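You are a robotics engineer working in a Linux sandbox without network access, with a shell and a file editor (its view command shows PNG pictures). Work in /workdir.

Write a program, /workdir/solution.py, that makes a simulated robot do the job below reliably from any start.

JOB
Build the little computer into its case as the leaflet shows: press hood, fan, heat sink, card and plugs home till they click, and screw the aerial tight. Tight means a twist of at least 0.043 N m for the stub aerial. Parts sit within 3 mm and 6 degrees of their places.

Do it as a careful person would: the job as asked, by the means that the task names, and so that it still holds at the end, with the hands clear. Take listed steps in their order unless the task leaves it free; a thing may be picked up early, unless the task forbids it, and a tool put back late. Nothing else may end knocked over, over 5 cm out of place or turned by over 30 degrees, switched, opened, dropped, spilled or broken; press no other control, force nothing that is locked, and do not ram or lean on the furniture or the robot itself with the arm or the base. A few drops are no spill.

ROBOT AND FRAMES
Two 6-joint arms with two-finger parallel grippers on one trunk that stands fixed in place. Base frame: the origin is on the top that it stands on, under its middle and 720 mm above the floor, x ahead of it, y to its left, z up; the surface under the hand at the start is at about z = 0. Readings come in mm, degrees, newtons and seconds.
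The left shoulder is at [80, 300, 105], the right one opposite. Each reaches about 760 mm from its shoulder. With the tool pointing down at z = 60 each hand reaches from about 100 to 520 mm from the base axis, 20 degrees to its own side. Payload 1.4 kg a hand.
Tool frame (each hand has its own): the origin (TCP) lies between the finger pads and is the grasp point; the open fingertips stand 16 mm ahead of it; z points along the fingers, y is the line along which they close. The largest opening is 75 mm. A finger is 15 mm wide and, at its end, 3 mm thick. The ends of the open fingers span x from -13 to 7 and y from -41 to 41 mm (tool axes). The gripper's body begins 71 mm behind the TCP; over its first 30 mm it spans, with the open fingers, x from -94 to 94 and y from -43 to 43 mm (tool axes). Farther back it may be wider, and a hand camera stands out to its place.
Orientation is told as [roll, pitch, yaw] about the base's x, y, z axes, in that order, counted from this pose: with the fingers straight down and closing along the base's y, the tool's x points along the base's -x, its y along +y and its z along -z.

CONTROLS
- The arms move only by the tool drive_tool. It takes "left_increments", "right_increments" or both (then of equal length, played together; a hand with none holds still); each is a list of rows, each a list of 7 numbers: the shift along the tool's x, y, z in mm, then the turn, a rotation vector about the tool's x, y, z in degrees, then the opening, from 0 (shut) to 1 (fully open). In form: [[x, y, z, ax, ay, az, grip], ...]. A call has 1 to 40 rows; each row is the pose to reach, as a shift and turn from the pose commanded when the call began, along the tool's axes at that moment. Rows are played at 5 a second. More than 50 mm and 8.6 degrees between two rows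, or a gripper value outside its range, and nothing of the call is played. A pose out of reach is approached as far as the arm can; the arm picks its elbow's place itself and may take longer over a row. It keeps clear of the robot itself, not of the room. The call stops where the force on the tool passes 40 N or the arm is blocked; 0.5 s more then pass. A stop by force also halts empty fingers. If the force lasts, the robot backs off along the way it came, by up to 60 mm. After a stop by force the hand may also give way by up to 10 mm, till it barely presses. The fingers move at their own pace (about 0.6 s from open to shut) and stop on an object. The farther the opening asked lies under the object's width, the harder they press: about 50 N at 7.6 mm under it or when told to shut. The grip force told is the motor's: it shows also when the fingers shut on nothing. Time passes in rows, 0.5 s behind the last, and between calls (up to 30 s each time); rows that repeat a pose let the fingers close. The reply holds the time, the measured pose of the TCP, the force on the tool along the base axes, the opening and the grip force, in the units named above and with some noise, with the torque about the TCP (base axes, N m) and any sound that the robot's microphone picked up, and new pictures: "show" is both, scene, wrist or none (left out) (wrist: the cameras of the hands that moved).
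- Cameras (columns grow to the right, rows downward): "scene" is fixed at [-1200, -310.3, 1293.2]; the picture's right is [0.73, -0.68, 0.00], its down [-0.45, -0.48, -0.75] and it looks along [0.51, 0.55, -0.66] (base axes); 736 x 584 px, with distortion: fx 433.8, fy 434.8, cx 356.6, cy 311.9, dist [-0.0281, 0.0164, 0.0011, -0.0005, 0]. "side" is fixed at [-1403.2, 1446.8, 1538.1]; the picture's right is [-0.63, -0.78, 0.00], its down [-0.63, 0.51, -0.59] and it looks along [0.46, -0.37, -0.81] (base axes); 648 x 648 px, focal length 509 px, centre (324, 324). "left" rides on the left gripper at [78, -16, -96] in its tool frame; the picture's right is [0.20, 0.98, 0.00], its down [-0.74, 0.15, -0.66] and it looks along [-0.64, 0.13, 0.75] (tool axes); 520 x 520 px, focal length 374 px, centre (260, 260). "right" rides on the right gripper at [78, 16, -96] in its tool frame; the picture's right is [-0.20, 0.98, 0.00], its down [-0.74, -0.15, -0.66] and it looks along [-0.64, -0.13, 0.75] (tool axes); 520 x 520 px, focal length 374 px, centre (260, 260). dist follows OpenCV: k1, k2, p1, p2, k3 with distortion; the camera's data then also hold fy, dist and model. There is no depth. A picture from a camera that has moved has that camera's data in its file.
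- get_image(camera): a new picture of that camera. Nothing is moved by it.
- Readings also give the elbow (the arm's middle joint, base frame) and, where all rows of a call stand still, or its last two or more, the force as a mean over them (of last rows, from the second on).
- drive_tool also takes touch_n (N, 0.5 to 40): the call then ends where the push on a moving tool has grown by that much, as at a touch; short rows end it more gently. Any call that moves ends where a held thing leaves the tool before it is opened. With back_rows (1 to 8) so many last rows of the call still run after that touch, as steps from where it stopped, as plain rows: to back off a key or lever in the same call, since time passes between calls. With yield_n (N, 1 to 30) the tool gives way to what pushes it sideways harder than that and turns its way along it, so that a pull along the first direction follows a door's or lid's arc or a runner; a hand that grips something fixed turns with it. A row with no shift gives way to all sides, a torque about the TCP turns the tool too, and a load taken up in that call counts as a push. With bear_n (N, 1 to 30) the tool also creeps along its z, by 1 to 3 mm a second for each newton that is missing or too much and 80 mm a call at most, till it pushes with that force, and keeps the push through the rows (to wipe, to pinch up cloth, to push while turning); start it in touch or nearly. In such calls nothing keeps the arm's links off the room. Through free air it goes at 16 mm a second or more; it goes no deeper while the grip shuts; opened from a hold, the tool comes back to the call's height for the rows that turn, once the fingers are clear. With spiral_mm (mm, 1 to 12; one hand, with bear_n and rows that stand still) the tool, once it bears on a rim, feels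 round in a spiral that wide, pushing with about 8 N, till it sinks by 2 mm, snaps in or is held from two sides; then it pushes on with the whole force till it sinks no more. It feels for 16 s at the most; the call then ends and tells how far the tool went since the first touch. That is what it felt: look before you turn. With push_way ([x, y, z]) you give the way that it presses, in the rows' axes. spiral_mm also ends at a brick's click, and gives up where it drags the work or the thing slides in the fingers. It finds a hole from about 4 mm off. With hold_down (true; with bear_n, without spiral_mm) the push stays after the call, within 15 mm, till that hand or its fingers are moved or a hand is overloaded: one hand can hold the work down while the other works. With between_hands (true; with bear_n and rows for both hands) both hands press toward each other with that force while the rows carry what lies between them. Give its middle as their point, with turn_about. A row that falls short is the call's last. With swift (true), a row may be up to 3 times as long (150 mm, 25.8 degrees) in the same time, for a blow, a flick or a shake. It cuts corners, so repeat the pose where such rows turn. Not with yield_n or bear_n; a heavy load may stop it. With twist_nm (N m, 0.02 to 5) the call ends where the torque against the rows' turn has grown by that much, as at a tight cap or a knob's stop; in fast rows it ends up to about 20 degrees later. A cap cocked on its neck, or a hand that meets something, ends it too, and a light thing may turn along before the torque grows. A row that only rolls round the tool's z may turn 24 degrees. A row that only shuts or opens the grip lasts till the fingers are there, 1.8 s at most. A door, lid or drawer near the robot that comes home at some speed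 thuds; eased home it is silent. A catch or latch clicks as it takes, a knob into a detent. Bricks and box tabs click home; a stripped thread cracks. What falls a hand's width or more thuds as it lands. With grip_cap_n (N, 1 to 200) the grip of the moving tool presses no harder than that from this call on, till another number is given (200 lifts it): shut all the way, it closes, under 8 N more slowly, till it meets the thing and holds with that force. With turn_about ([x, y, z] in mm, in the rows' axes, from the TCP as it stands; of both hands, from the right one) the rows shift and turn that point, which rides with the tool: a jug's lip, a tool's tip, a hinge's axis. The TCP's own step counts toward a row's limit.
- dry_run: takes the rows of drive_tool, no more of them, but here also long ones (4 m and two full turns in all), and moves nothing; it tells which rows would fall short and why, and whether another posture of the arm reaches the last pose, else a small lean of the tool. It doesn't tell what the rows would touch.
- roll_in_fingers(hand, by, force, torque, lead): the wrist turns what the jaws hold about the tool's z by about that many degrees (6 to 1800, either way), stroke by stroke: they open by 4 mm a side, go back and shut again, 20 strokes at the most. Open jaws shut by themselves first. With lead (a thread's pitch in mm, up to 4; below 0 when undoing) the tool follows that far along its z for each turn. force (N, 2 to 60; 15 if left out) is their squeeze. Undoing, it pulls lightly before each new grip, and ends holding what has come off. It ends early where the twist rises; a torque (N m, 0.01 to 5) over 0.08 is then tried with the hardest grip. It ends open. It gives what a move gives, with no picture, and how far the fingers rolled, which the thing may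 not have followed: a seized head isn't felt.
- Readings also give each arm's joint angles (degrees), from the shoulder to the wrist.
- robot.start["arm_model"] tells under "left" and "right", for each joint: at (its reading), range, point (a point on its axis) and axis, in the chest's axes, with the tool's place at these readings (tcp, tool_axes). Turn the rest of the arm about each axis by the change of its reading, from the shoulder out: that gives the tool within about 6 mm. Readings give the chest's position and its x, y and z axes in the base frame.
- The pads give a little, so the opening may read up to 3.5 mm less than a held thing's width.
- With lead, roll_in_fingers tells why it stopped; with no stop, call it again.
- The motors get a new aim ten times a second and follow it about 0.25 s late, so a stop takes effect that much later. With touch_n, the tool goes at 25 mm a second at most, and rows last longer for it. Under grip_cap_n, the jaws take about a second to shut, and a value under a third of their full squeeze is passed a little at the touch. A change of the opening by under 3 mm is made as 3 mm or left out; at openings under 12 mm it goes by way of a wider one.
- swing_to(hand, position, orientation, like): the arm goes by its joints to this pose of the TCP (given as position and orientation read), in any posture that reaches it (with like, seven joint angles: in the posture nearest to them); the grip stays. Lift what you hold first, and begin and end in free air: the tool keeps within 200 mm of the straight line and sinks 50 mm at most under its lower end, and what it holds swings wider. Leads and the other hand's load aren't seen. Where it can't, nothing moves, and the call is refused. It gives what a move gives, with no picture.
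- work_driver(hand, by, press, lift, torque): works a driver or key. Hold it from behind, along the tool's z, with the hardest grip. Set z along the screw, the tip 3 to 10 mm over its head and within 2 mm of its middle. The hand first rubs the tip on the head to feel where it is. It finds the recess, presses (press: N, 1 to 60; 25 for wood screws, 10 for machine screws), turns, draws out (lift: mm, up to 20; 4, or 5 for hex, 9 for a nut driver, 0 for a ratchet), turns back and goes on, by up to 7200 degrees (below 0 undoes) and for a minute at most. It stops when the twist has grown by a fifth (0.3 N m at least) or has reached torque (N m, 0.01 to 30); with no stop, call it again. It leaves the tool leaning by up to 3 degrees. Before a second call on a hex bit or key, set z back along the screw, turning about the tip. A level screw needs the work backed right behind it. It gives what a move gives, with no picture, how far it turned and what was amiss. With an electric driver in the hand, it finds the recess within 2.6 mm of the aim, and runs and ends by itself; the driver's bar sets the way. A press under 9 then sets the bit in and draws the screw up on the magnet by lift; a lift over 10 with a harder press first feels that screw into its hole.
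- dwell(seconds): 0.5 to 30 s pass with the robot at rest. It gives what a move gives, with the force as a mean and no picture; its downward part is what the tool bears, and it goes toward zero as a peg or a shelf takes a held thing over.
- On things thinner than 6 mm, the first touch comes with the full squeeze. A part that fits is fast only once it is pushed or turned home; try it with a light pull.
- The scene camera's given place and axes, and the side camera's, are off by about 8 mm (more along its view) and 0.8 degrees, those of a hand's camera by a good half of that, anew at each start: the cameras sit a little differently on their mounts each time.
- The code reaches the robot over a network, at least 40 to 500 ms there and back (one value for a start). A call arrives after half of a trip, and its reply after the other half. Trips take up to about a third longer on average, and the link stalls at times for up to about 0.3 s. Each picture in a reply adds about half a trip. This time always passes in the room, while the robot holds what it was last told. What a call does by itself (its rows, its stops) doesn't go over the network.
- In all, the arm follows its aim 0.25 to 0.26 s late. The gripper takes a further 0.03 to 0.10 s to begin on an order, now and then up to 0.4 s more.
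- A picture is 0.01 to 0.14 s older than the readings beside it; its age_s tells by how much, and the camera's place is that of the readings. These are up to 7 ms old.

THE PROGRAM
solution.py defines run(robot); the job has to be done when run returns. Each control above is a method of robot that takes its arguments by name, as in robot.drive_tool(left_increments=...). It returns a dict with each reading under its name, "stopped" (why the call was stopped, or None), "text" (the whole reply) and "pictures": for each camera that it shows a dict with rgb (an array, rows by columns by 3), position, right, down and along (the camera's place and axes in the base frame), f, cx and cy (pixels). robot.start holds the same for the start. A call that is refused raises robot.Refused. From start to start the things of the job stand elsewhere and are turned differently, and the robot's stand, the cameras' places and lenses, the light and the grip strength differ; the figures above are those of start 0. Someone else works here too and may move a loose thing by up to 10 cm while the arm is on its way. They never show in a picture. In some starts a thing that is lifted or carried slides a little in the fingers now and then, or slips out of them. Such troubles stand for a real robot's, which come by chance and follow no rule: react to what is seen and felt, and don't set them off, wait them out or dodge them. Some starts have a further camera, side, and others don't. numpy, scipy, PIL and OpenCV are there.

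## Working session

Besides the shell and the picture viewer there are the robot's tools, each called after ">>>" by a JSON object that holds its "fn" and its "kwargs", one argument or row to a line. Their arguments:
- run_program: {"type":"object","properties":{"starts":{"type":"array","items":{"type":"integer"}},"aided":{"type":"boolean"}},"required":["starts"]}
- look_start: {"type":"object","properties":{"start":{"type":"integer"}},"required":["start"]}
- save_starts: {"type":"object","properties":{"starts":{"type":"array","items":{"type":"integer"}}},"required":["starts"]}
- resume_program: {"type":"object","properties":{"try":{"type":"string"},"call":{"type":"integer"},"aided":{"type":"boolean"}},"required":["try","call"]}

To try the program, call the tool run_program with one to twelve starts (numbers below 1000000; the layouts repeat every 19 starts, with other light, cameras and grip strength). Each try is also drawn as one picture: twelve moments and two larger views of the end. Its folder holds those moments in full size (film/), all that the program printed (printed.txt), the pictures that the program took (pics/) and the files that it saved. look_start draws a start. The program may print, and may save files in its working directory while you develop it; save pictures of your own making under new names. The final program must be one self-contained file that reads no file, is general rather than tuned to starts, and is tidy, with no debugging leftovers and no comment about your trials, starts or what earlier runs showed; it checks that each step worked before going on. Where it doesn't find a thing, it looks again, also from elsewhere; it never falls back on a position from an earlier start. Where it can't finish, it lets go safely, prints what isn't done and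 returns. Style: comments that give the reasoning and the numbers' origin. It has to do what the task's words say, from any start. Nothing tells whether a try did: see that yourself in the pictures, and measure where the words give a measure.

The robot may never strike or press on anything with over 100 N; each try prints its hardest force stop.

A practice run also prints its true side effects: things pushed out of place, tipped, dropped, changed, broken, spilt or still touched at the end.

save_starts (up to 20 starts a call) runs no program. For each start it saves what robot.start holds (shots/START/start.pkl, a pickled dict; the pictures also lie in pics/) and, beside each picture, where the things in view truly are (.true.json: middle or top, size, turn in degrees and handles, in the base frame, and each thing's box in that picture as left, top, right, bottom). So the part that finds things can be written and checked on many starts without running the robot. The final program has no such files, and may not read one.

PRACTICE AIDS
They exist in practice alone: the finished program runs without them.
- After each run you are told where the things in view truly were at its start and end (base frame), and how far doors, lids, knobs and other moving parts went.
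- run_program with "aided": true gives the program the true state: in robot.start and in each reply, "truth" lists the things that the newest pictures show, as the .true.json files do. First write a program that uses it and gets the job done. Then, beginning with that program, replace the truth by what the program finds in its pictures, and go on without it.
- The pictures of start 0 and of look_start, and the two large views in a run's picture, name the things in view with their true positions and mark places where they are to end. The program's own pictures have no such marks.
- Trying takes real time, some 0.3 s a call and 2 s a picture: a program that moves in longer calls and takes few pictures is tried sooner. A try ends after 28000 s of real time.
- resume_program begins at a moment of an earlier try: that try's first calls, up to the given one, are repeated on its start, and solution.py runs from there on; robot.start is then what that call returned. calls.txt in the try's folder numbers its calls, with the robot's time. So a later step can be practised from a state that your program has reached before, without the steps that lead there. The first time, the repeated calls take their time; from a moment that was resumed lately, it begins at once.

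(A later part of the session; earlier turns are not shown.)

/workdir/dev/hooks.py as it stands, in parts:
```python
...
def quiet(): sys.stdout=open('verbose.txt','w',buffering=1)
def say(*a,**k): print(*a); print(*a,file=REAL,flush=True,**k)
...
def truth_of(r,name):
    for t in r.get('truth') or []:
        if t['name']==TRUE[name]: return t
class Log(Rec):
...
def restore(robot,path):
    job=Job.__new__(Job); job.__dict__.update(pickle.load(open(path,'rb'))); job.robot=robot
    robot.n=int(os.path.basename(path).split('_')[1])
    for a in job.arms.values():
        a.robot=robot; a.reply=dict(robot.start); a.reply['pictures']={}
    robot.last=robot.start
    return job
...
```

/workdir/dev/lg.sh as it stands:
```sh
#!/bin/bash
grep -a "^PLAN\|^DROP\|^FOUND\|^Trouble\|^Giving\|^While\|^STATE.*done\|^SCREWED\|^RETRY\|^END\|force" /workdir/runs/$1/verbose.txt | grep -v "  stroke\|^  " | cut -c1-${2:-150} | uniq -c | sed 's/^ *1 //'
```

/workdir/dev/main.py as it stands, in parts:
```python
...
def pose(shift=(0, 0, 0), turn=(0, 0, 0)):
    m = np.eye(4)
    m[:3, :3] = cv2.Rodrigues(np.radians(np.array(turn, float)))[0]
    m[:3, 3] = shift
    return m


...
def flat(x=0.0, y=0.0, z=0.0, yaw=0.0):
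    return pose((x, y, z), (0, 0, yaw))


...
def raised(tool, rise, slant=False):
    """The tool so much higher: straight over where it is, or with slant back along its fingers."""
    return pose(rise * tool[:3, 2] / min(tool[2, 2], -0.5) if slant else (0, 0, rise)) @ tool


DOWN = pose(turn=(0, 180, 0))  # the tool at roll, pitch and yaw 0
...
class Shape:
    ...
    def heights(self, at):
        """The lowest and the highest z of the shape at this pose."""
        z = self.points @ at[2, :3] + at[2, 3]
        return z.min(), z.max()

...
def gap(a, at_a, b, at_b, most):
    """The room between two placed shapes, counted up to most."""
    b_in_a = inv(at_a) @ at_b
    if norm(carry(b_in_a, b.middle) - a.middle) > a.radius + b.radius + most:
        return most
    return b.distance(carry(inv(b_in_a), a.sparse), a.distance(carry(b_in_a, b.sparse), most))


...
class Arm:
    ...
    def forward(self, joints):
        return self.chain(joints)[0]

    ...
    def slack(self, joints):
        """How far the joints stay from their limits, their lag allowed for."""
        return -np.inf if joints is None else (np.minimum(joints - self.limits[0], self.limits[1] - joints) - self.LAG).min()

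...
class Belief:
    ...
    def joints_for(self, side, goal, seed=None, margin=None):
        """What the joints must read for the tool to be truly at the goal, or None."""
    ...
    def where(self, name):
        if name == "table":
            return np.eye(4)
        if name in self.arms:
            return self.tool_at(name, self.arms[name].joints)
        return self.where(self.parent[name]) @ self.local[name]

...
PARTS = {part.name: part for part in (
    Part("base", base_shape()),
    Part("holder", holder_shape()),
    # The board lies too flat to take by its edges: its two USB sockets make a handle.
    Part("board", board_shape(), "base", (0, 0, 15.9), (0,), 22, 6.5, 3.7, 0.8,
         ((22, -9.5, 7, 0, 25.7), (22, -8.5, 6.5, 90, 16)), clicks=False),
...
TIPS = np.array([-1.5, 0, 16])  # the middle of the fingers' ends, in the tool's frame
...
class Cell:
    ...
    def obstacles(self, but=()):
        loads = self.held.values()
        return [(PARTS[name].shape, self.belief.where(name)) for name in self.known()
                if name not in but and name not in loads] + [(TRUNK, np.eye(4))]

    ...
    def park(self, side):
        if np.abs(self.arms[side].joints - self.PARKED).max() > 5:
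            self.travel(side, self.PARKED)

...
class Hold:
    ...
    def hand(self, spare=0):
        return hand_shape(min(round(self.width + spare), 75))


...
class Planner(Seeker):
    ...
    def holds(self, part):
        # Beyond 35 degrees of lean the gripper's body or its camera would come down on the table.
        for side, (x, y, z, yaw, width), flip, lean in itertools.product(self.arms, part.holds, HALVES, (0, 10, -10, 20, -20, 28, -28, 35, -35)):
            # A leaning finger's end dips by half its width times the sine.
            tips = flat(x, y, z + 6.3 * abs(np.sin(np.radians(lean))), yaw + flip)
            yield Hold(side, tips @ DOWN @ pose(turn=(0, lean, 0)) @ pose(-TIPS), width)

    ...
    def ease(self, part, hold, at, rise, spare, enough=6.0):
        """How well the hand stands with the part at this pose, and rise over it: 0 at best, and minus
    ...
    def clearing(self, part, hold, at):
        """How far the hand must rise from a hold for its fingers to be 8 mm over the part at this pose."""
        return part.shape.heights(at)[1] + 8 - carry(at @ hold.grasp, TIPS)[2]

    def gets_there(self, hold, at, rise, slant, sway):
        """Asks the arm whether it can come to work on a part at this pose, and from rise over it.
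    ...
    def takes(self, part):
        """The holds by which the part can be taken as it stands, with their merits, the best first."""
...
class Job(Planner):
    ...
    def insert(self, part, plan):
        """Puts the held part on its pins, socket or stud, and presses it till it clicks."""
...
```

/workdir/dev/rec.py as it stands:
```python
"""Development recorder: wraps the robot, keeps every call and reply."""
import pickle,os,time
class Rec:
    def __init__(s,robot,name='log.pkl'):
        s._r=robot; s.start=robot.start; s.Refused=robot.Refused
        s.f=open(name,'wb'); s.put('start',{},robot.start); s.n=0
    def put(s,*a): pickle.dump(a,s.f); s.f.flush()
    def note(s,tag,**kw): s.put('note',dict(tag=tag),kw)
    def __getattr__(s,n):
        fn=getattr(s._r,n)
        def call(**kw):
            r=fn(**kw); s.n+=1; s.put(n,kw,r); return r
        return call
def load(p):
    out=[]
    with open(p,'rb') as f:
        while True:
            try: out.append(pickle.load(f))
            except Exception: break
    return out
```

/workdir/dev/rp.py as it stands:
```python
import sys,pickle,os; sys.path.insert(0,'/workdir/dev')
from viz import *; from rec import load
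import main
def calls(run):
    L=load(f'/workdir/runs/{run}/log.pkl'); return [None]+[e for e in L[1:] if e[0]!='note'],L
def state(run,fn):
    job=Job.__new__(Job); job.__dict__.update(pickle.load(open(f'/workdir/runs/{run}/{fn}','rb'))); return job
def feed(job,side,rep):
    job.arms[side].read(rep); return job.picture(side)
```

```bash
cd /workdir/dev; cat > _t.py <<'E'
from rp import *
from hooks import truth_of
run='034_start251'
C,L=calls(run); last=None
for i in range(136,168):
    r=C[i][2]
    if not isinstance(r,dict) or 'left_position' not in r: continue
    t=truth_of(r,'card'); s=truth_of(r,'heat sink')
    print(i,C[i][0],r['time_s'],r.get('left_position'),r['left_orientation'],r.get('right_position'),r['left_opening'],t and (t['centre'],t['tilt']),s and s['centre'],[l for l in r['text'].split('\n') if 'heard' in l])
E
python _t.py; cd ..; sed -n '/STATE 141/,/DROP heat/p' runs/034_start251/verbose.txt | cut -c1-200; grep -A16 "== start 4 " dev/lay.txt
```

```text
136 drive_tool 202.4 [257.1, 352.9, 164.6] [0.2, -5.4, 14.6] [151.3, -29.7, 44.7] 75.0 ([314.0, 73.0, 13.0], 0) [318.0, 150.0, 9.0] []
138 drive_tool 204.0 [257.1, 352.9, 164.5] [0.2, -5.4, 14.6] [151.0, -29.9, 44.8] 75.0 ([314.0, 73.0, 13.0], 0) [318.0, 150.0, 9.0] []
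139 drive_tool 205.9 [257.1, 352.8, 164.5] [0.2, -5.4, 14.6] [150.9, -29.7, 44.9] 75.0 ([314.0, 73.0, 13.0], 0) [318.0, 150.0, 9.0] []
141 drive_tool 208.0 [257.0, 352.8, 164.5] [0.2, -5.4, 14.6] [151.2, -30.2, 65.3] 75.0 ([314.0, 73.0, 13.0], 0) [318.0, 150.0, 9.0] []
144 drive_tool 213.8 [256.9, 352.8, 164.4] [0.2, -5.4, 14.6] [262.7, -355.8, 164.9] 75.0 ([314.0, 73.0, 13.0], 0) [318.0, 150.0, 9.0] []
153 drive_tool 220.4 [317.7, 161.3, 100.0] [-2.7, 3.7, -60.2] [262.2, -355.7, 164.7] 36.0 ([314.0, 73.0, 13.0], 0) [318.0, 150.0, 9.0] []
156 drive_tool 223.7 [324.3, 157.9, 44.5] [-1.7, 2.7, -60.3] [261.8, -355.7, 164.7] 36.0 ([314.0, 73.0, 13.0], 0) [318.0, 150.0, 9.0] []
158 drive_tool 226.1 [325.2, 157.5, 21.8] [-1.7, 2.7, -60.2] [261.7, -355.7, 164.6] 36.0 ([314.0, 73.0, 13.0], 0) [318.0, 150.0, 9.0] []
159 drive_tool 227.8 [325.2, 157.6, 21.7] [-1.8, 2.7, -60.1] [261.6, -355.7, 164.6] 21.3 ([314.0, 73.0, 13.0], 0) [319.0, 151.0, 9.0] []
161 drive_tool 230.4 [324.0, 158.2, 44.0] [-1.9, 3.1, -60.2] [261.4, -355.7, 164.5] 21.3 ([314.0, 73.0, 13.0], 0) [319.0, 152.0, 31.0] []
163 drive_tool 234.0 [244.9, -7.7, 127.1] [0.4, -1.9, -73.7] [261.1, -355.5, 164.1] 26.2 ([381.0, -2.0, 3.0], 97) [248.0, 69.0, 11.0] []
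164 swing_to 235.1 [244.4, -7.6, 127.1] [0.3, -1.9, -73.4] [261.1, -355.5, 164.1] 26.2 ([381.0, -2.0, 3.0], 97) [248.0, 69.0, 11.0] []
165 drive_tool 236.9 [244.5, -7.6, 127.2] [0.2, -1.9, -73.5] [261.0, -355.5, 164.1] 0.0 ([381.0, -2.0, 3.0], 97) [248.0, 69.0, 11.0] []
166 swing_to 237.9 [244.0, -7.6, 127.4] [0.2, -1.9, -73.5] [261.0, -355.5, 164.1] 0.0 ([381.0, -2.0, 3.0], 97) [248.0, 69.0, 11.0] []
167 drive_tool 239.4 [244.0, -7.6, 127.4] [0.2, -1.9, -73.5] [260.9, -355.5, 164.1] 0.0 ([381.0, -2.0, 3.0], 97) [248.0, 69.0, 11.0] []
STATE 141 boar_done t 208.0 cpu 42.9
SWAY 0.7
PLAN heat sink left 22 0 board -5.7
   see 153 heat sink 0.71 px 677 innov [-0.34 -2.16  0.35 -0.48  0.01 -0.04] own [ 0.09 -0.32  0.   -0.02 -0.   -0.04] 0.15s 
  hover [  5.87  -2.33 -57.14   0.71   0.94  -0.3 ] [ 0.27  0.47  0.14 -0.02 -0.89 -0.29]
   see 156 heat sink 0.66 px 909 innov [ 0.07 -0.64 -0.61 -0.01 -0.12 -0.21] own [ 0.   -0.02 -0.01  0.   -0.01 -0.05] 0.15s 
  hover [-0.25  1.57 -2.13 -0.12 -0.21 -0.19] [-0.22 -0.15 -0.3   0.25  0.11 -0.07]
   see 158 heat sink 0.66 px 1032 innov [ 0.22 -0.4  -0.23  0.03  0.13 -0.12] own [ 0.03 -0.   -0.    0.    0.01 -0.03] 0.15s 
  down [-0.87  2.13 -0.48 -0.12 -0.22 -0.32] [-0.04 -0.02 -0.11  0.02 -0.31  0.06] [0.4, 1.0, 2.1]
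   WIDE heat sink
   see 159 heat sink 0.60 px 1031 innov [ 2.17 -0.07 -0.28  0.31  0.5  -0.34] own [ 2.14  0.1  -0.03  0.21  0.33 -0.28] 0.15s 
   see 161 heat sink 0.58 px 1029 innov [ 0.01 -0.23 -0.33  0.09  0.24 -0.12] own [0. 0. 0. 0. 0. 0.] 0.11s 
  lifted 21.3 [-0.08  0.97 -0.41  0.42  0.35 -0.7 ] [ 0.08  0.17  0.55 -0.18 -0.22 -0.01]
STATE 161 heat_picked t 230.4 cpu 44.7
DROP heat sink [287.  42. 123.]
== start 4 ['scene', 'right', 'left', 'side'] [397.4, 294.4, 117.8] [398.5, -293.7, 125.5] [0.1, -0.1, 105.1]
   case base              [152.0, -57.0, 12.0] [150.0, 100.0, 23.0] 107.0 0 [0.0, 23.0] 
   computer board         [205.0, 189.0, 9.0] [88.0, 56.0, 17.0] 73.0 0 [0.0, 17.0] 
   heat sink              [318.0, 150.0, 9.0] [22.0, 22.0, 18.0] -54.0 0 [0.0, 18.0] 
   servo card             [314.0, 73.0, 13.0] [33.0, 8.0, 25.0] 52.0 0 [0.0, 25.0] 
   case hood              [390.0, 264.0, 22.0] [118.0, 59.0, 44.0] 69.0 0 [0.0, 44.0] 
   cooling fan            [335.0, -31.0, 8.0] [34.0, 34.0, 15.0] 18.0 0 [0.0, 15.0] 
   stub aerial            [325.0, -169.0, 58.0] [12.0, 12.0, 92.0] -96.0 0 [12.0, 104.0] 
   trackball receiver     [285.0, -162.0, 37.0] [18.0, 8.0, 49.0] -96.0 0 [12.0, 61.0] 
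   memory stick           [291.0, -107.0, 41.0] [18.0, 8.0, 57.0] -96.0 0 [12.0, 69.0] 
   trackball ball         [337.0, -336.0, 25.0] [40.0, 40.0, 40.0] -6.0 0 [5.0, 45.0] 
   small dish             [337.0, -336.0, 11.0] [66.0, 66.0, 22.0] -108.0 0 [0.0, 22.0] 
   wrist rest             [307.0, 380.0, 12.0] [120.0, 38.0, 24.0] 0.0 0 [0.0, 24.0] 
   small dish             [232.0, 295.0, 11.0] [66.0, 66.0, 22.0] -90.0 0 [0.0, 22.0] 
   key cap                [347.0, 470.0, 8.0] [26.0, 26.0, 15.0] -90.0 0 [0.0, 15.0] 
   leaflet                [548.0, -141.0, 118.0] [420.0, 235.0, 236.0] -79.0 0 [0.0, 236.0] 
   plug holder            [308.0, -137.0, 11.0] [110.0, 80.0, 22.0] -96.0 0 [0.0, 22.0] 
```

```bash
cd /workdir; dev/lg.sh 028_start212 | head; echo; dev/lg.sh 025_start79 | head; echo; dev/lg.sh 030_start231 | head; ls runs | grep -c .; for r in runs/02[5-9]_start* runs/03*_start*; do s=${r##*start}; echo -n "${r#runs/}:L$((s%19)):"; if grep -aq "^Done" $r/verbose.txt 2>/dev/null; then echo -n "ok  "; else echo -n "--  "; fi; done; cat dev/feas.py | head -60
```

```text
PLAN board right 25.7 0 base 0.0
STATE 92 boar_done t 140.9 cpu 24.6
PLAN heat sink right 22 28 table -15.3
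Trouble with the heat sink: the heat sink is not where it was.
      9 Trouble with the heat sink: the heat sink is nowhere to be seen.
Giving up: the heat sink has failed ten times.
END 1050 1610.3 243.047856455

PLAN board right 25.7 0 base 12.0
STATE 93 boar_done t 124.3 cpu 19.7
PLAN heat sink right 22 28 table -3.5
Trouble with the heat sink: the heat sink is not where it was.
PLAN heat sink right 22 0 board 4.2
STATE 232 heat_done t 269.2 cpu 39.3
PLAN card right 4.7 0 board 10.8
STATE 276 card_done t 316.5 cpu 43.1
PLAN hood left 58.7 0 table 12.0
PLAN hood right 58.7 0 base 11.9

122
025_start76:L0:--  025_start77:L1:--  025_start79:L3:--  025_start82:L6:--  025_start83:L7:--  025_start84:L8:ok  025_start85:L9:--  025_start87:L11:--  025_start88:L12:--  025_start89:L13:ok  025_start91:L15:--  025_start92:L16:ok  026_start88:L12:--  027_start200:L10:--  027_start201:L11:ok  027_start202:L12:ok  027_start203:L13:ok  027_start204:L14:ok  027_start205:L15:ok  027_start206:L16:--  027_start207:L17:ok  027_start208:L18:ok  027_start209:L0:ok  027_start210:L1:--  027_start211:L2:ok  028_start212:L3:--  028_start213:L4:ok  028_start214:L5:ok  028_start215:L6:ok  028_start216:L7:ok  028_start217:L8:ok  028_start218:L9:ok  028_start219:L10:--  028_start220:L11:ok  028_start221:L12:ok  028_start222:L13:ok  028_start223:L14:ok  029_start224:L15:--  029_start225:L16:--  030_start226:L17:--  030_start227:L18:--  030_start228:L0:--  030_start229:L1:--  030_start230:L2:--  030_start231:L3:--  030_start232:L4:--  030_start234:L6:--  031_start235:L7:ok  031_start236:L8:ok  031_start237:L9:ok  031_start238:L10:ok  031_start239:L11:ok  031_start240:L12:ok  031_start241:L13:ok  031_start242:L14:ok  031_start243:L15:ok  031_start244:L16:ok  031_start245:L17:ok  031_start246:L18:ok  032_start247:L0:--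  033_start247:L0:--  034_start248:L1:--  034_start249:L2:--  034_start250:L3:--  034_start251:L4:--  034_start253:L6:--  034_start254:L7:--  from rp import *
from hooks import TRUE
import glob,json,re,time
EXTRA={3:41,5:43,9:47,11:49,14:52,15:53}
def layout(s):
    out={}
    txt=open('/workdir/dev/lay.txt').read().split('== start ')[s+1]
    for n,t in TRUE.items():
        m=re.search(t+r' +\[(.*?)\] \[.*?\] (\S+)',txt)
        if m: c=[float(x) for x in m[1].split(',')]; out[n]=(c[0],c[1],float(m[2]))
    if s in EXTRA:
        T=pickle.load(open(f'/workdir/dev/surveys/019_start{EXTRA[s]}.pkl','rb'))['truth']
        for n,t in TRUE.items(): out[n]=(*T[t]['centre'][:2],T[t]['yaw'])
    if s==8: out['card']=(147,115,-137)
    return out
def make(s):
    class R: start=pickle.load(open(f'/workdir/shots/{s}/start.pkl','rb'))
    Arm.passes=lambda s,p: True
    job=Job(R); lay=layout(s)
    for a in job.arms.values(): a.joints=job.PARKED.astype(float); a.tool=a.aim=a.forward(a.joints); a.limits[1,3]=86.5
    for n in PATTERNS: job.stand_on_table(n,flat(*lay[n][:2],0,lay[n][2]),1)
    return job,lay
if __name__=='__main__':
  for s in map(int,sys.argv[1:]) if sys.argv[1:] else range(19):
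    try: job,lay=make(s)
    except KeyError as e: print(s,'missing',e); continue
    line=f'{s:2d} base{lay["base"]} '; t=time.time()
    for n,part in PARTS.items():
        if not part.host: continue
        for k in range(3):
            try: p=job.choose(part)
            except Trouble: line+=f' {n[:4]}:NONE'; job.belief.put(n,part.host,flat(*part.seat),[1]*6); break
            line+=f' {n[:4]}:{p.hold.side[0]}{p.merit:.0f}'+(f'T{p.seat[:2,3]}' if p.host=='table' else '')
            job.belief.put(n,p.host,p.seat,[1]*6)
            if p.host!='table': break
        job.seated.append(n)
        if n=='aerial': r=job.stroke_room(); line+=f' screw {r[0][0]}{r[1]-r[2]}'
    print(line,round(time.time()-t))
```

```bash
cd /workdir/dev; cat > _t.py <<'E'
from rp import *
from hooks import truth_of
for run,name,n in (('028_start212','heat sink',300),('025_start79','heat sink',240),('021_start60','heat sink',300)):
    C,L=calls(run); last=None
    for i in range(1,min(n,len(C))):
        r=C[i][2]
        if not isinstance(r,dict): continue
        t=truth_of(r,name)
        if t:
            k=(tuple(t['centre']),t['tilt'],t.get('yaw'))
            if k!=last: print(run,i,C[i][0],k, r.get('left_position'),r.get('right_position'),r.get('right_orientation')); last=k
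E
python _t.py; cd ..; dev/lg.sh 021_start60 | head -20; grep -a "^Done\|^Not done\|^Giving\|^END" runs/030_start23[01]/verbose.txt runs/030_start23[01]/printed.txt | head; ls runs/030_start231 | head -30
```

```text
028_start212 1 dry_run ((133.0, -240.0, 9.0), 0, 24.0) None None None
028_start212 215 drive_tool ((70.0, -292.0, 9.0), 0, 8.0) [258.1, 353.1, 164.8] [141.9, -231.3, 39.9] [2.6, 29.1, 24.4]
025_start79 1 dry_run ((133.0, -240.0, 9.0), 0, 24.0) None None None
025_start79 140 drive_tool ((198.0, -289.0, 9.0), 0, 36.0) [257.9, 351.4, 166.0] [144.8, -233.8, 39.1] [1.8, 29.0, 24.1]
025_start79 212 drive_tool ((198.0, -288.0, 9.0), 0, 35.0) [254.8, 351.1, 164.3] [197.9, -286.4, 18.3] [1.1, 1.0, -54.3]
025_start79 214 drive_tool ((196.0, -288.0, 34.0), 0, 35.0) [254.9, 351.1, 164.4] [196.6, -286.1, 43.4] [1.3, 0.7, -54.3]
025_start79 217 drive_tool ((334.0, -81.0, 101.0), 2, 161.0) [255.1, 351.5, 164.6] [332.7, -79.0, 108.2] [0.6, -2.8, 71.2]
025_start79 218 dry_run ((333.0, -81.0, 100.0), 2, 161.0) None None None
025_start79 220 drive_tool ((331.0, -80.0, 48.0), 1, 161.0) [255.1, 351.5, 164.6] [329.5, -78.2, 54.8] [1.0, -1.5, 71.7]
025_start79 222 dry_run ((331.0, -80.0, 47.0), 1, 161.0) None None None
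025_start79 223 drive_tool ((330.0, -79.0, 36.0), 1, 162.0) [255.2, 351.5, 164.7] [328.2, -77.2, 43.8] [1.0, -1.8, 72.1]
025_start79 225 drive_tool ((329.0, -80.0, 28.0), 1, 162.0) [255.3, 351.5, 164.7] [327.6, -77.5, 35.7] [1.3, -0.9, 72.1]
025_start79 227 drive_tool ((329.0, -79.0, 27.0), 1, 162.0) [255.4, 351.5, 164.7] [327.9, -77.5, 32.3] [1.8, -1.0, 72.0]
025_start79 230 drive_tool ((329.0, -79.0, 27.0), 0, 162.0) [255.5, 351.6, 164.8] [328.2, -77.9, 34.8] [1.5, -1.1, 72.0]
021_start60 1 drive_tool ((133.0, -240.0, 9.0), 0, 24.0) [262.7, 351.2, 167.6] [397.2, -295.0, 124.6] [0.6, 0.8, -0.3]
PLAN board right 16 0.0 base 10.0
STATE 41 boar_done t 96.4 cpu 14.6
PLAN heat sink left 22 8.0 board -3.7
Trouble with the heat sink: no free way for the left arm.
PLAN heat sink left 22 12.0 board -7.7
Trouble with the heat sink: no free way for the left arm.
PLAN heat sink left 22 16.0 board -11.7
Trouble with the heat sink: no free way for the left arm.
PLAN heat sink left 22 20.0 board -15.7
Trouble with the heat sink: no free way for the left arm.
PLAN heat sink left 22 24.0 board -19.7
Trouble with the heat sink: no free way for the left arm.
PLAN heat sink left 22 28.0 board -23.7
Trouble with the heat sink: no free way for the left arm.
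Giving up: the heat sink has failed six times.
END 60 None 37.240289614
calls.txt
film
film.png
log.pkl
ov
pics
printed.txt
solution.py
state_049_surveyed.pkl
state_083_drop_aeri.pkl
state_115_drop_rece.pkl
state_147_drop_stic.pkl
state_183_drop_heat.pkl
state_215_drop_card.pkl
state_253_drop_fan.pkl
state_306_drop_hood.pkl
verbose.txt
```

```bash
cd /workdir/dev; cat > _t.py <<'E'
from rp import *
job=state('034_start250','state_146_boar_done.pkl')
Arm.passes=lambda s,p: True
for a in job.arms.values(): a.joints=job.PARKED.astype(float); a.tool=a.aim=a.forward(a.joints)
part=PARTS['heat sink']; at=job.belief.where('heat sink'); print(at.round(1))
for m,h in job.takes(part): print(round(m,1),h.side,round(h.lean),(at@h.grasp)[:3,:3].round(2).tolist(), job.belief.joints_for(h.side,at@h.grasp).round())
print()
for h in job.holds(part):
    tool=at@h.grasp; j=job.belief.joints_for(h.side,tool); j2=job.belief.joints_for(h.side,raised(tool,20))
    if j is None or j2 is None: continue
    arm=job.arms[h.side]
    g=[round(gap(h.hand(14),tool,*o,8),1) for o in job.obstacles(['heat sink'])]
    if min(arm.slack(j),arm.slack(j2))>-6: print(h.side,round(h.lean),tool[:3,2].round(2),tool[:3,0].round(2),j.round(),round(arm.slack(j),1),round(arm.slack(j2),1),round(h.hand(14).heights(tool)[0],1),g)
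E
python _t.py
```

```text
[[   0.9   -0.4    0.   131.7]
 [   0.4    0.9    0.  -243.3]
 [  -0.    -0.     1.     0.1]
 [   0.     0.     0.     1. ]]
-7.4 right 10 [[0.38, -0.92, 0.07], [-0.91, -0.39, -0.16], [0.17, 0.0, -0.98]] [ 70. -25. 151.  61.  95. -43.]
-7.5 right 20 [[-0.87, -0.39, -0.32], [-0.36, 0.92, -0.13], [0.34, -0.0, -0.94]] [ 30.  -3. 140.  63.  85.   6.]
-9.0 right 10 [[-0.91, -0.39, -0.16], [-0.38, 0.92, -0.07], [0.17, -0.0, -0.98]] [ 32. -15. 145.  60.  87.   7.]
-11.0 right 20 [[0.36, -0.92, 0.13], [-0.87, -0.39, -0.32], [0.34, 0.0, -0.94]] [ 78. -13. 148.  62.  99. -35.]
-14.2 right 28 [[0.34, -0.92, 0.18], [-0.81, -0.39, -0.43], [0.47, 0.0, -0.88]] [ 82.  -4. 145.  63. 102. -30.]
-16.2 right 35 [[0.32, -0.92, 0.22], [-0.75, -0.39, -0.53], [0.57, 0.0, -0.82]] [ 84.   5. 142.  64. 104. -26.]

left 20 [ 0.13 -0.32 -0.94] [-0.36  0.87 -0.34] [82. 61. 35. 65. 94. 13.] 11.8 0.5 5.1 [8, 8, 8, 8, 8, 8, 8, 8, 8, np.float64(-2.9)]
left 28 [ 0.18 -0.43 -0.88] [-0.34  0.81 -0.47] [83. 48. 61. 44. 96. 13.] 38.2 34.3 5.1 [8, 8, 8, 8, 8, 8, 8, 8, 8, np.float64(-2.9)]
left 35 [ 0.22 -0.53 -0.82] [-0.32  0.75 -0.57] [83. 41. 76. 30. 99. 13.] 52.9 50.0 5.1 [8, 8, 8, 8, 8, 8, 8, 8, 8, np.float64(-0.8)]
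right 0 [-0. -0. -1.] [-0.92 -0.39  0.  ] [ 34. -28. 150.  58.  88.  10.] 7.0 11.0 5.1 [8, 8, 8, 8, 8, 8, 8, 8, 8, np.float64(-5.8)]
right 10 [-0.16 -0.07 -0.98] [-0.91 -0.38  0.17] [ 32. -15. 145.  60.  87.   7.] 12.1 15.6 5.1 [8, 8, 8, 8, 8, 8, 8, 8, 8, np.float64(5.7)]
right 10 [ 0.16  0.07 -0.98] [-0.91 -0.38 -0.17] [ 37. -43. 154.  58.  90.  13.] 2.8 7.2 5.1 [8, 8, 8, 8, 8, 8, 8, 8, 8, np.float64(-20.2)]
right 20 [-0.32 -0.13 -0.94] [-0.87 -0.36  0.34] [ 30.  -3. 140.  63.  85.   6.] 17.4 17.4 5.1 [8, 8, 8, 8, 8, 8, 8, 8, 8, 8]
right 20 [ 0.31  0.13 -0.94] [-0.87 -0.36 -0.34] [ 43. -58. 158.  60.  95.  18.] -3.7 -3.0 5.1 [8, 8, 8, 8, 8, 8, 8, 8, 8, np.float64(-29.4)]
right 28 [-0.43 -0.18 -0.88] [-0.81 -0.34  0.47] [ 30.   7. 136.  66.  85.   5.] 19.8 14.5 5.1 [8, 8, 8, np.float64(-0.9), 8, 8, 8, 8, 8, 8]
right 35 [-0.53 -0.22 -0.82] [-0.75 -0.32  0.57] [ 29.  14. 132.  69.  84.   4.] 16.7 11.8 5.1 [8, np.float64(0.3), 8, np.float64(-9.4), 8, np.float64(4.6), 8, 8, 8, 8]
right 0 [-0. -0. -1.] [ 0.39 -0.92  0.  ] [ 60. -35. 153.  62.  88. -54.] 4.2 8.3 5.1 [8, 8, 8, 8, 8, 8, 8, 8, 8, np.float64(-1.5)]
right 10 [ 0.07 -0.16 -0.98] [ 0.38 -0.91  0.17] [ 70. -25. 151.  61.  95. -43.] 6.5 10.3 5.1 [8, 8, 8, 8, 8, 8, 8, 8, 8, np.float64(3.1)]
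right 10 [-0.07  0.16 -0.98] [ 0.38 -0.91 -0.17] [ 44. -42. 154.  64.  79. -69.] 3.1 7.5 5.1 [8, 8, 8, 8, 8, 8, 8, 8, 8, np.float64(-2.9)]
right 20 [ 0.13 -0.32 -0.94] [ 0.36 -0.87  0.34] [ 78. -13. 148.  62.  99. -35.] 9.5 12.7 5.1 [8, 8, 8, 8, 8, 8, 8, 8, 8, 8]
right 20 [-0.13  0.31 -0.94] [ 0.36 -0.87 -0.34] [ 25. -43. 154.  68.  68. -89.] 2.8 7.2 5.1 [8, 8, 8, 8, 8, 8, 8, 8, 8, np.float64(-2.9)]
right 28 [ 0.18 -0.43 -0.88] [ 0.34 -0.81  0.47] [ 82.  -4. 145.  63. 102. -30.] 12.2 14.9 5.1 [8, 8, 8, 8, 8, 8, 8, 8, 8, 8]
right 28 [-0.18  0.43 -0.88] [ 0.34 -0.81 -0.47] [   9.  -39.  154.   72.   61. -107.] 3.1 7.4 5.1 [8, 8, 8, 8, 8, 8, 8, 8, 8, np.float64(-2.9)]
right 35 [ 0.22 -0.53 -0.82] [ 0.32 -0.75  0.57] [ 84.   5. 142.  64. 104. -26.] 14.8 15.8 5.1 [8, 8, 8, 8, 8, 8, 8, 8, 8, 8]
right 35 [-0.22  0.53 -0.82] [ 0.32 -0.76 -0.57] [  -4.  -31.  154.   75.   57. -122.] -4.9 -4.9 5.1 [8, 8, 8, 8, 8, 8, 8, 8, 8, np.float64(-2.9)]
right 0 [-0. -0. -1.] [-0.39  0.92 -0.  ] [ 12. -42. 155.  67.  88.  78.] 1.8 6.1 5.1 [8, 8, 8, 8, 8, 8, 8, 8, 8, np.float64(-2.9)]
right 10 [-0.07  0.16 -0.98] [-0.38  0.91  0.17] [ -5. -36. 156.  65.  80.  60.] 1.6 5.8 5.1 [8, 8, 8, 8, 8, 8, 8, 8, 8, np.float64(-2.9)]
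right 10 [ 0.07 -0.16 -0.98] [-0.38  0.91 -0.17] [ 32. -42. 154.  69.  98.  98.] 3.2 7.6 5.1 [8, 8, 8, 8, 8, 8, 8, 8, 8, np.float64(-2.9)]
right 20 [-0.13  0.31 -0.94] [-0.36  0.87  0.34] [-18. -25. 155.  64.  73.  46.] 2.3 6.0 5.1 [8, 8, 8, 8, 8, 8, 8, 8, 8, np.float64(-2.9)]
right 20 [ 0.13 -0.32 -0.94] [-0.36  0.87 -0.34] [ 51. -35. 152.  73. 106. 118.] -0.7 -0.6 5.1 [8, 8, 8, 8, 8, 8, 8, 8, 8, np.float64(-2.9)]
right 28 [-0.18  0.43 -0.88] [-0.34  0.81  0.47] [-25. -15. 154.  63.  70.  38.] 3.5 6.7 5.1 [8, 8, 8, 8, 8, 8, 8, 8, 8, np.float64(-2.9)]
right 35 [-0.22  0.53 -0.82] [-0.32  0.76  0.57] [-29.  -5. 152.  62.  68.  32.] 5.0 7.6 5.1 [8, 8, 8, 8, 8, 8, 8, 8, 8, np.float64(-2.8)]
```

```bash
cd /workdir/dev; cat > _t.py <<'E'
from rp import *
C,L=calls('034_start250')
for i in range(147,200):
    r=C[i][2]; kw=C[i][1]
    if C[i][0]=='dry_run':
        k=list(kw)[0]
        print(i,k,len(kw[k]),r['text'][:330].replace('\n',' | ') if isinstance(r,dict) else r)
    else: print(i,C[i][0])
E
python _t.py
```

```text
147 left_increments 16 every row is in reach
148 left_increments 18 every row is in reach
149 drive_tool
150 right_increments 17 right hand would fall short: row 3, 4, 5, 6, 7, 8, 9, 10, 11, 12, 13, 14, 15, 16, 17 (row 3: the arm would meet the robot's body; short by 17.0 mm and 0.0 degrees; no clear posture reaches the last pose from here; it does with the tool turned by [-14.0, -6.0, 2.0] degrees about the base axes)
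151 right_increments 2 every row is in reach
152 right_increments 21 right hand would fall short: row 6, 7, 8, 9, 10, 11, 12, 13, 14, 15, 16, 17, 18, 19, 20, 21 (row 6: the arm would meet the robot's body; short by 14.0 mm and 12.0 degrees; no clear posture reaches the last pose from here)
153 right_increments 6 right hand would fall short: row 6 (row 6: the arm would meet the robot's body; short by 14.0 mm and 12.0 degrees; no clear posture reaches the last pose from here)
154 right_increments 16 right hand would fall short: row 15, 16 (row 15: the arm would meet the robot's body; short by 6.0 mm and 5.0 degrees; no clear posture reaches the last pose from here)
155 right_increments 17 right hand would fall short: row 14, 15, 16, 17 (row 14: the arm would meet the robot's body; short by 5.0 mm and 6.0 degrees; no clear posture reaches the last pose from here)
156 right_increments 17 right hand would fall short: row 17 (row 17: the arm would meet the robot's body; short by 12.0 mm and 6.0 degrees; no clear posture reaches the last pose from here)
157 right_increments 17 right hand would fall short: row 16, 17 (row 16: the arm would meet the robot's body; short by 4.0 mm and 3.0 degrees; no clear posture reaches the last pose from here)
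158 right_increments 18 right hand would fall short: row 16, 17, 18 (row 16: the arm would meet the robot's body; short by 9.0 mm and 9.0 degrees; no clear posture reaches the last pose from here)
159 right_increments 18 right hand would fall short: row 14, 15, 16, 17, 18 (row 14: the arm would meet the robot's body; short by 4.0 mm and 4.0 degrees; no clear posture reaches the last pose from here)
160 right_increments 18 right hand would fall short: row 16, 17, 18 (row 16: the arm would meet the robot's body; short by 7.0 mm and 4.0 degrees; no clear posture reaches the last pose from here)
161 right_increments 19 right hand would fall short: row 17, 18, 19 (row 17: the arm would meet the robot's body; short by 9.0 mm and 7.0 degrees; no clear posture reaches the last pose from here)
162 right_increments 17 right hand would fall short: row 8, 9, 11, 12, 13, 14, 15, 16, 17 (row 8: the arm would meet the robot's body; short by 5.0 mm and 1.0 degrees; no clear posture reaches the last pose from here; it does with the tool turned by [-13.0, -6.0, 5.0] degrees about the base axes)
163 right_increments 2 every row is in reach
164 right_increments 21 right hand would fall short: row 7, 8, 9, 10, 11, 12, 13, 14, 15, 16, 17, 18, 19, 20, 21 (row 7: the arm would meet the robot's body; short by 58.0 mm and 0.0 degrees; no clear posture reaches the last pose from here)
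165 right_increments 6 every row is in reach
166 right_increments 21 right hand would fall short: row 7, 8, 9, 10, 11, 12, 13, 14, 15, 16, 17, 18, 19, 20, 21 (row 7: the arm would meet the robot's body; short by 41.0 mm and 2.0 degrees; no clear posture reaches the last pose from here)
167 right_increments 6 every row is in reach
168 right_increments 21 right hand would fall short: row 7, 8, 9, 10, 11, 12, 13, 14, 15, 16, 17, 18, 19, 20, 21 (row 7: the arm would meet the robot's body; short by 47.0 mm and 7.0 degrees; no clear posture reaches the last pose from here)
169 right_increments 6 every row is in reach
170 right_increments 17 right hand would fall short: row 3, 4, 5, 6, 7, 8, 9, 10, 11, 12, 13, 14, 15, 16, 17 (row 3: the arm would meet the robot's body; short by 17.0 mm and 0.0 degrees; no clear posture reaches the last pose from here; it does with the tool turned by [-13.0, -6.0, 2.0] degrees about the base axes)
171 right_increments 2 every row is in reach
172 right_increments 21 right hand would fall short: row 6, 7, 8, 9, 10, 11, 12, 13, 14, 15, 16, 17, 18, 19, 20, 21 (row 6: the arm would meet the robot's body; short by 14.0 mm and 12.0 degrees; no clear posture reaches the last pose from here)
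173 right_increments 6 right hand would fall short: row 6 (row 6: the arm would meet the robot's body; short by 14.0 mm and 12.0 degrees; no clear posture reaches the last pose from here)
174 right_increments 16 right hand would fall short: row 15, 16 (row 15: the arm would meet the robot's body; short by 6.0 mm and 5.0 degrees; no clear posture reaches the last pose from here)
175 right_increments 17 right hand would fall short: row 14, 15, 16, 17 (row 14: the arm would meet the robot's body; short by 5.0 mm and 6.0 degrees; no clear posture reaches the last pose from here)
176 right_increments 17 right hand would fall short: row 17 (row 17: the arm would meet the robot's body; short by 12.0 mm and 6.0 degrees; no clear posture reaches the last pose from here)
177 right_increments 17 right hand would fall short: row 16, 17 (row 16: the arm would meet the robot's body; short by 4.0 mm and 3.0 degrees; no clear posture reaches the last pose from here)
178 right_increments 18 right hand would fall short: row 16, 17, 18 (row 16: the arm would meet the robot's body; short by 9.0 mm and 9.0 degrees; no clear posture reaches the last pose from here)
179 right_increments 18 right hand would fall short: row 14, 15, 16, 17, 18 (row 14: the arm would meet the robot's body; short by 4.0 mm and 4.0 degrees; no clear posture reaches the last pose from here)
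180 right_increments 18 right hand would fall short: row 16, 17, 18 (row 16: the arm would meet the robot's body; short by 7.0 mm and 4.0 degrees; no clear posture reaches the last pose from here)
181 right_increments 19 right hand would fall short: row 17, 18, 19 (row 17: the arm would meet the robot's body; short by 9.0 mm and 7.0 degrees; no clear posture reaches the last pose from here)
182 right_increments 17 right hand would fall short: row 11, 12, 13, 14, 15, 16, 17 (row 11: the arm would meet the robot's body; short by 12.0 mm and 1.0 degrees; no clear posture reaches the last pose from here; it does with the tool turned by [-13.0, -6.0, 5.0] degrees about the base axes)
183 right_increments 2 every row is in reach
184 right_increments 21 right hand would fall short: row 7, 8, 9, 10, 11, 12, 13, 14, 15, 16, 17, 18, 19, 20, 21 (row 7: the arm would meet the robot's body; short by 58.0 mm and 0.0 degrees; no clear posture reaches the last pose from here)
185 right_increments 6 every row is in reach
186 right_increments 21 right hand would fall short: row 7, 8, 9, 10, 11, 12, 13, 14, 15, 16, 17, 18, 19, 20, 21 (row 7: the arm would meet the robot's body; short by 41.0 mm and 2.0 degrees; no clear posture reaches the last pose from here)
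187 right_increments 6 every row is in reach
188 right_increments 21 right hand would fall short: row 7, 8, 9, 10, 11, 12, 13, 14, 15, 16, 17, 18, 19, 20, 21 (row 7: the arm would meet the robot's body; short by 47.0 mm and 7.0 degrees; no clear posture reaches the last pose from here)
189 right_increments 6 every row is in reach
190 right_increments 17 right hand would fall short: row 3, 4, 5, 6, 7, 8, 9, 10, 11, 12, 13, 14, 15, 16, 17 (row 3: the arm would meet the robot's body; short by 17.0 mm and 0.0 degrees; no clear posture reaches the last pose from here; it does with the tool turned by [-13.0, -6.0, 3.0] degrees about the base axes)
191 right_increments 2 every row is in reach
192 right_increments 21 right hand would fall short: row 6, 7, 8, 9, 10, 11, 12, 13, 14, 15, 16, 17, 18, 19, 20, 21 (row 6: the arm would meet the robot's body; short by 14.0 mm and 12.0 degrees; no clear posture reaches the last pose from here)
193 right_increments 6 right hand would fall short: row 6 (row 6: the arm would meet the robot's body; short by 14.0 mm and 12.0 degrees; no clear posture reaches the last pose from here)
194 right_increments 16 right hand would fall short: row 15, 16 (row 15: the arm would meet the robot's body; short by 6.0 mm and 5.0 degrees; no clear posture reaches the last pose from here)
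195 right_increments 17 right hand would fall short: row 14, 15, 16, 17 (row 14: the arm would meet the robot's body; short by 5.0 mm and 6.0 degrees; no clear posture reaches the last pose from here)
196 right_increments 17 right hand would fall short: row 17 (row 17: the arm would meet the robot's body; short by 12.0 mm and 6.0 degrees; no clear posture reaches the last pose from here)
197 right_increments 17 right hand would fall short: row 16, 17 (row 16: the arm would meet the robot's body; short by 4.0 mm and 3.0 degrees; no clear posture reaches the last pose from here)
198 right_increments 18 right hand would fall short: row 16, 17, 18 (row 16: the arm would meet the robot's body; short by 9.0 mm and 9.0 degrees; no clear posture reaches the last pose from here)
199 right_increments 18 right hand would fall short: row 14, 15, 16, 17, 18 (row 14: the arm would meet the robot's body; short by 4.0 mm and 4.0 degrees; no clear posture reaches the last pose from here)
```

```bash
cd /workdir; for r in runs/02[2-9]_start* runs/03[1-4]_start*; do s=${r##*start}; t=$(grep -a "not where it was" $r/verbose.txt 2>/dev/null | sed 's/Trouble with the //; s/: the/>/; s/ is not.*//' | uniq -c | tr -s ' ' | tr '\n' ';'); echo "L$((s%19)) ${r#runs/} $t"; done | sort -V | awk '{printf "%s\n",$0}' | grep -v "start[0-9]* $"; cat dev/probe2.py
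```

```text
L1 025_start77  1 heat sink> heat sink;
L1 027_start210  1 board> board;
L1 034_start248  1 heat sink> heat sink;
L2 027_start211  1 heat sink> heat sink;
L3 025_start79  1 heat sink> heat sink;
L3 028_start212  1 heat sink> heat sink;
L3 034_start250  1 hood> hood; 1 aerial> base; 1 aerial> aerial; 1 aerial> base; 1 stick> stick;
L4 034_start251  12 card> card;
L6 025_start82  1 board> board;
L7 031_start235  1 fan> fan;
L8 031_start236  1 board> board;
L10 027_start200  1 receiver> base;
L14 031_start242  1 board> board;
L16 025_start92  1 hood> hood;
L18 027_start208  5 hood> base;
import sys,time; sys.path.insert(0,'/workdir/dev')
from hooks import *
def run(robot):
    quiet(); robot=Log(robot); job=restore(robot,'/workdir/runs/025_start88/state_278_heat_done.pkl')
    b=job.belief; part=PARTS['card']; at=b.where('card')
    for s in job.arms: job.park(s)
    for skew in (-30,-20,-10,0,10,20,30):
        line=f'skew {skew}: '
        for lean in (0,10,15,20,24,28,35):
            tips=flat(0,0,12+6.3*np.sin(np.radians(lean)),skew)
            best=''
            for flip in (0,180):
                g=tips@flat(yaw=flip)@DOWN@pose(turn=(0,-lean,0))@pose(-TIPS)
                for sg in (1,-1):
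                    g=tips@flat(yaw=flip)@DOWN@pose(turn=(0,sg*lean,0))@pose(-TIPS)
                    t=at@g
                    if t[1,0]>0 or t[2,0]<-0.01: continue
                    h=Hold('right',g,4.7,lean); e=job.ease(part,h,at,20,24)
                    ok=[w for w in (0.7,0.35,0.1) if job.gets_there(h,at,job.clearing(part,h),True,w)]
                    best=f'{e:5.1f}/{max(ok,default=0):4}'
            line+=f' L{lean} {best}'
        say(line)
    # handover
    A,B='left','right'
    toolA=pose((300,0,230))@flat(yaw=-70)@pose(turn=(0,-90,0))@DOWN
    say(toolA.round(2))
    for roll in (0,90):
        j=b.joints_for(A,toolA@flat(yaw=roll),np.array([-50,20,110,-20,90,0.]))
        say('A joints',j)
        job.arms[A].grip=0.25
        job.play(A,[j]*3,show='both')
        T=b.where(A)
        for lean in (0,20,35):
            line=f'roll {roll} lean {lean}: '
            for yaw in (0,45,90,135,180):
                far=None
                for d in (80,60,45,30,20,10,0):
                    tb=pose(carry(T,TIPS))@flat(yaw=70)@pose(turn=(0,-lean,0))@flat(yaw=yaw-70)@DOWN@pose(-TIPS-(0,0,d))
                    jb=b.joints_for(B,tb)
                    if jb is None or job.arms[B].slack(jb)<0: continue
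                    arm=job.arms[B]; arm.grip=0.45
                    ok=arm.passes([arm.forward(q) for q in arm.through([arm.aimed(),np.r_[job.PARKED[:5],jb[5]]+(0,-10,-10,0,0,0),b.joints_for(B,tb@pose((0,0,-60))) if b.joints_for(B,tb@pose((0,0,-60))) is not None else jb,jb])])
                    print(roll,lean,yaw,d,ok,robot.dry[:300])
                    if ok: far=(d,round(gap(hand_shape(19),T,hand_shape(34),tb,40)))
                line+=f' y{yaw}:{far}'
            say(line)
```

```bash
cd /workdir/dev; cat > probe2.py <<'E'
import sys,time; sys.path.insert(0,'/workdir/dev')
from hooks import *
def run(robot):
    quiet(); robot=Log(robot); job=restore(robot,'/workdir/runs/034_start250/state_146_boar_done.pkl')
    b=job.belief; part=PARTS['heat sink']; at=b.where(part.name)
    for s in job.arms: job.park(s)
    for side,yaw,sg in (('right',0,1),('right',0,-1),('right',90,1),('right',90,-1),('right',180,1),('right',180,-1),('right',270,1),('right',270,-1),('left',0,1),('left',0,-1),('left',90,1),('left',90,-1),('left',180,1),('left',180,-1),('left',270,1),('left',270,-1)):
      for up in (0,4):
        line=''
        for lean in (16,20,22,24,26,28,31,35):
            g=flat(0,0,5+up+6.3*np.sin(np.radians(lean)),yaw)@DOWN@pose(turn=(0,sg*lean,0))@pose(-TIPS)
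            h=Hold(side,g,22); j=b.joints_for(side,at@g)
            if j is None or job.arms[side].slack(j)<3: continue
            e=job.ease(part,h,at,20,14); ok=0
            for w in (0.1,0.35,0.7):
                if not job.gets_there(h,at,job.clearing(part,h,at),True,w): break
                ok=w
            line+=f' L{lean} {e:.1f}/{ok}'
        if line: say(side,yaw,sg,up,line)
E
cat > ../solution.py <<'E'
import sys; sys.path.insert(0,'/workdir/dev')
from probe2 import run
E
```

```text
(no output)
```

>>> {"fn": "resume_program", "kwargs": {
  "try": "034_start250",
  "call": 146,
  "aided": true
}}

```text
start 250: the program ran to its end; ended at 223 s after 253 calls; force stops 0; side effects: none; picture: runs/035_start250/film.png
truly, at the start (base frame, mm): case base middle [328.0, -59.0, 12.0], turned 72.0 degrees; computer board middle [212.0, 98.0, 9.0], turned 114.0 degrees; heat sink middle [133.0, -240.0, 9.0], turned 24.0 degrees; servo card middle [255.0, -199.0, 13.0], turned -174.0 degrees; case hood middle [377.0, 143.0, 22.0], turned -61.0 degrees; cooling fan middle [182.0, -151.0, 8.0], turned -61.0 degrees; stub aerial middle [321.0, -328.0, 58.0], turned -86.0 degrees; trackball receiver middle [281.0, -329.0, 37.0], turned -86.0 degrees; memory stick middle [277.0, -273.0, 41.0], turned -86.0 degrees; wrist rest middle [307.0, 330.0, 12.0], turned 0.0 degrees; plug holder middle [299.0, -300.0, 11.0], turned -86.0 degrees; key cap middle [347.0, 420.0, 8.0], turned -90.0 degrees; trackball ball middle [331.0, -426.0, 25.0], turned 39.0 degrees; small dish middle [331.0, -426.0, 11.0], turned -63.0 degrees; leaflet middle [552.0, -179.0, 118.0], turned -87.0 degrees; small dish middle [232.0, 245.0, 11.0], turned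 -90.0 degrees
truly, at the end (base frame, mm): case base middle [328.0, -59.0, 12.0], turned 72.0 degrees; computer board middle [328.0, -59.0, 25.0], turned 72.0 degrees; heat sink middle [133.0, -240.0, 9.0], turned 24.0 degrees; servo card middle [255.0, -199.0, 13.0], turned -174.0 degrees; case hood middle [377.0, 143.0, 22.0], turned -61.0 degrees; cooling fan middle [182.0, -151.0, 8.0], turned -61.0 degrees; stub aerial middle [321.0, -328.0, 58.0], turned -86.0 degrees; trackball receiver middle [281.0, -329.0, 37.0], turned -86.0 degrees; memory stick middle [277.0, -273.0, 41.0], turned -86.0 degrees; wrist rest middle [307.0, 330.0, 12.0], turned 0.0 degrees; plug holder middle [299.0, -300.0, 11.0], turned -86.0 degrees; trackball ball middle [331.0, -426.0, 25.0], turned 39.0 degrees; key switch middle [287.0, 435.0, 11.0], turned -90.0 degrees; switch board middle [222.0, 445.0, 7.0], turned -90.0 degrees; key cap middle [347.0, 420.0, 8.0], turned -90.0 degrees; small dish middle [331.0, -426.0, 11.0], turned -63.0 degrees
right 0 1 0  L16 -0.6/0 L20 0.0/0 L22 0.0/0 L24 0.0/0 L26 -3.9/0.1 L28 -inf/0.35 L31 -inf/0.7 L35 -inf/0.7
right 0 1 4  L16 -0.4/0 L20 0.0/0 L22 0.0/0 L24 0.0/0.1 L26 0.0/0.35 L28 -3.0/0.35 L31 -inf/0.35 L35 -inf/0.35
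right 90 1 0  L16 -6.1/0 L20 -7.0/0 L22 -7.4/0 L24 -7.8/0 L26 -8.2/0 L28 -8.6/0 L31 -9.2/0 L35 -9.2/0
right 90 1 4  L16 -4.3/0 L20 -5.2/0 L22 -5.6/0 L24 -6.0/0 L26 -6.4/0 L28 -6.8/0 L31 -7.5/0 L35 -7.5/0
right 90 -1 0  L28 -inf/0 L31 -inf/0
right 90 -1 4  L16 -inf/0 L20 -inf/0 L22 -inf/0 L24 -inf/0 L26 -inf/0 L28 -inf/0 L31 -inf/0
right 270 1 0  L26 -inf/0 L28 -inf/0 L31 -inf/0 L35 -inf/0
right 270 1 4  L20 -inf/0 L22 -inf/0 L24 -inf/0 L26 -inf/0 L28 -inf/0 L31 -inf/0 L35 -inf/0
right 270 -1 0  L16 -inf/0
right 270 -1 4  L16 -inf/0
left 270 -1 0  L20 -inf/0 L22 -inf/0 L24 -inf/0 L26 -inf/0 L28 -inf/0 L31 -inf/0 L35 -inf/0
left 270 -1 4  L20 -inf/0 L22 -inf/0 L24 -inf/0 L26 -inf/0 L28 -inf/0 L31 -inf/0 L35 -6.2/0
```

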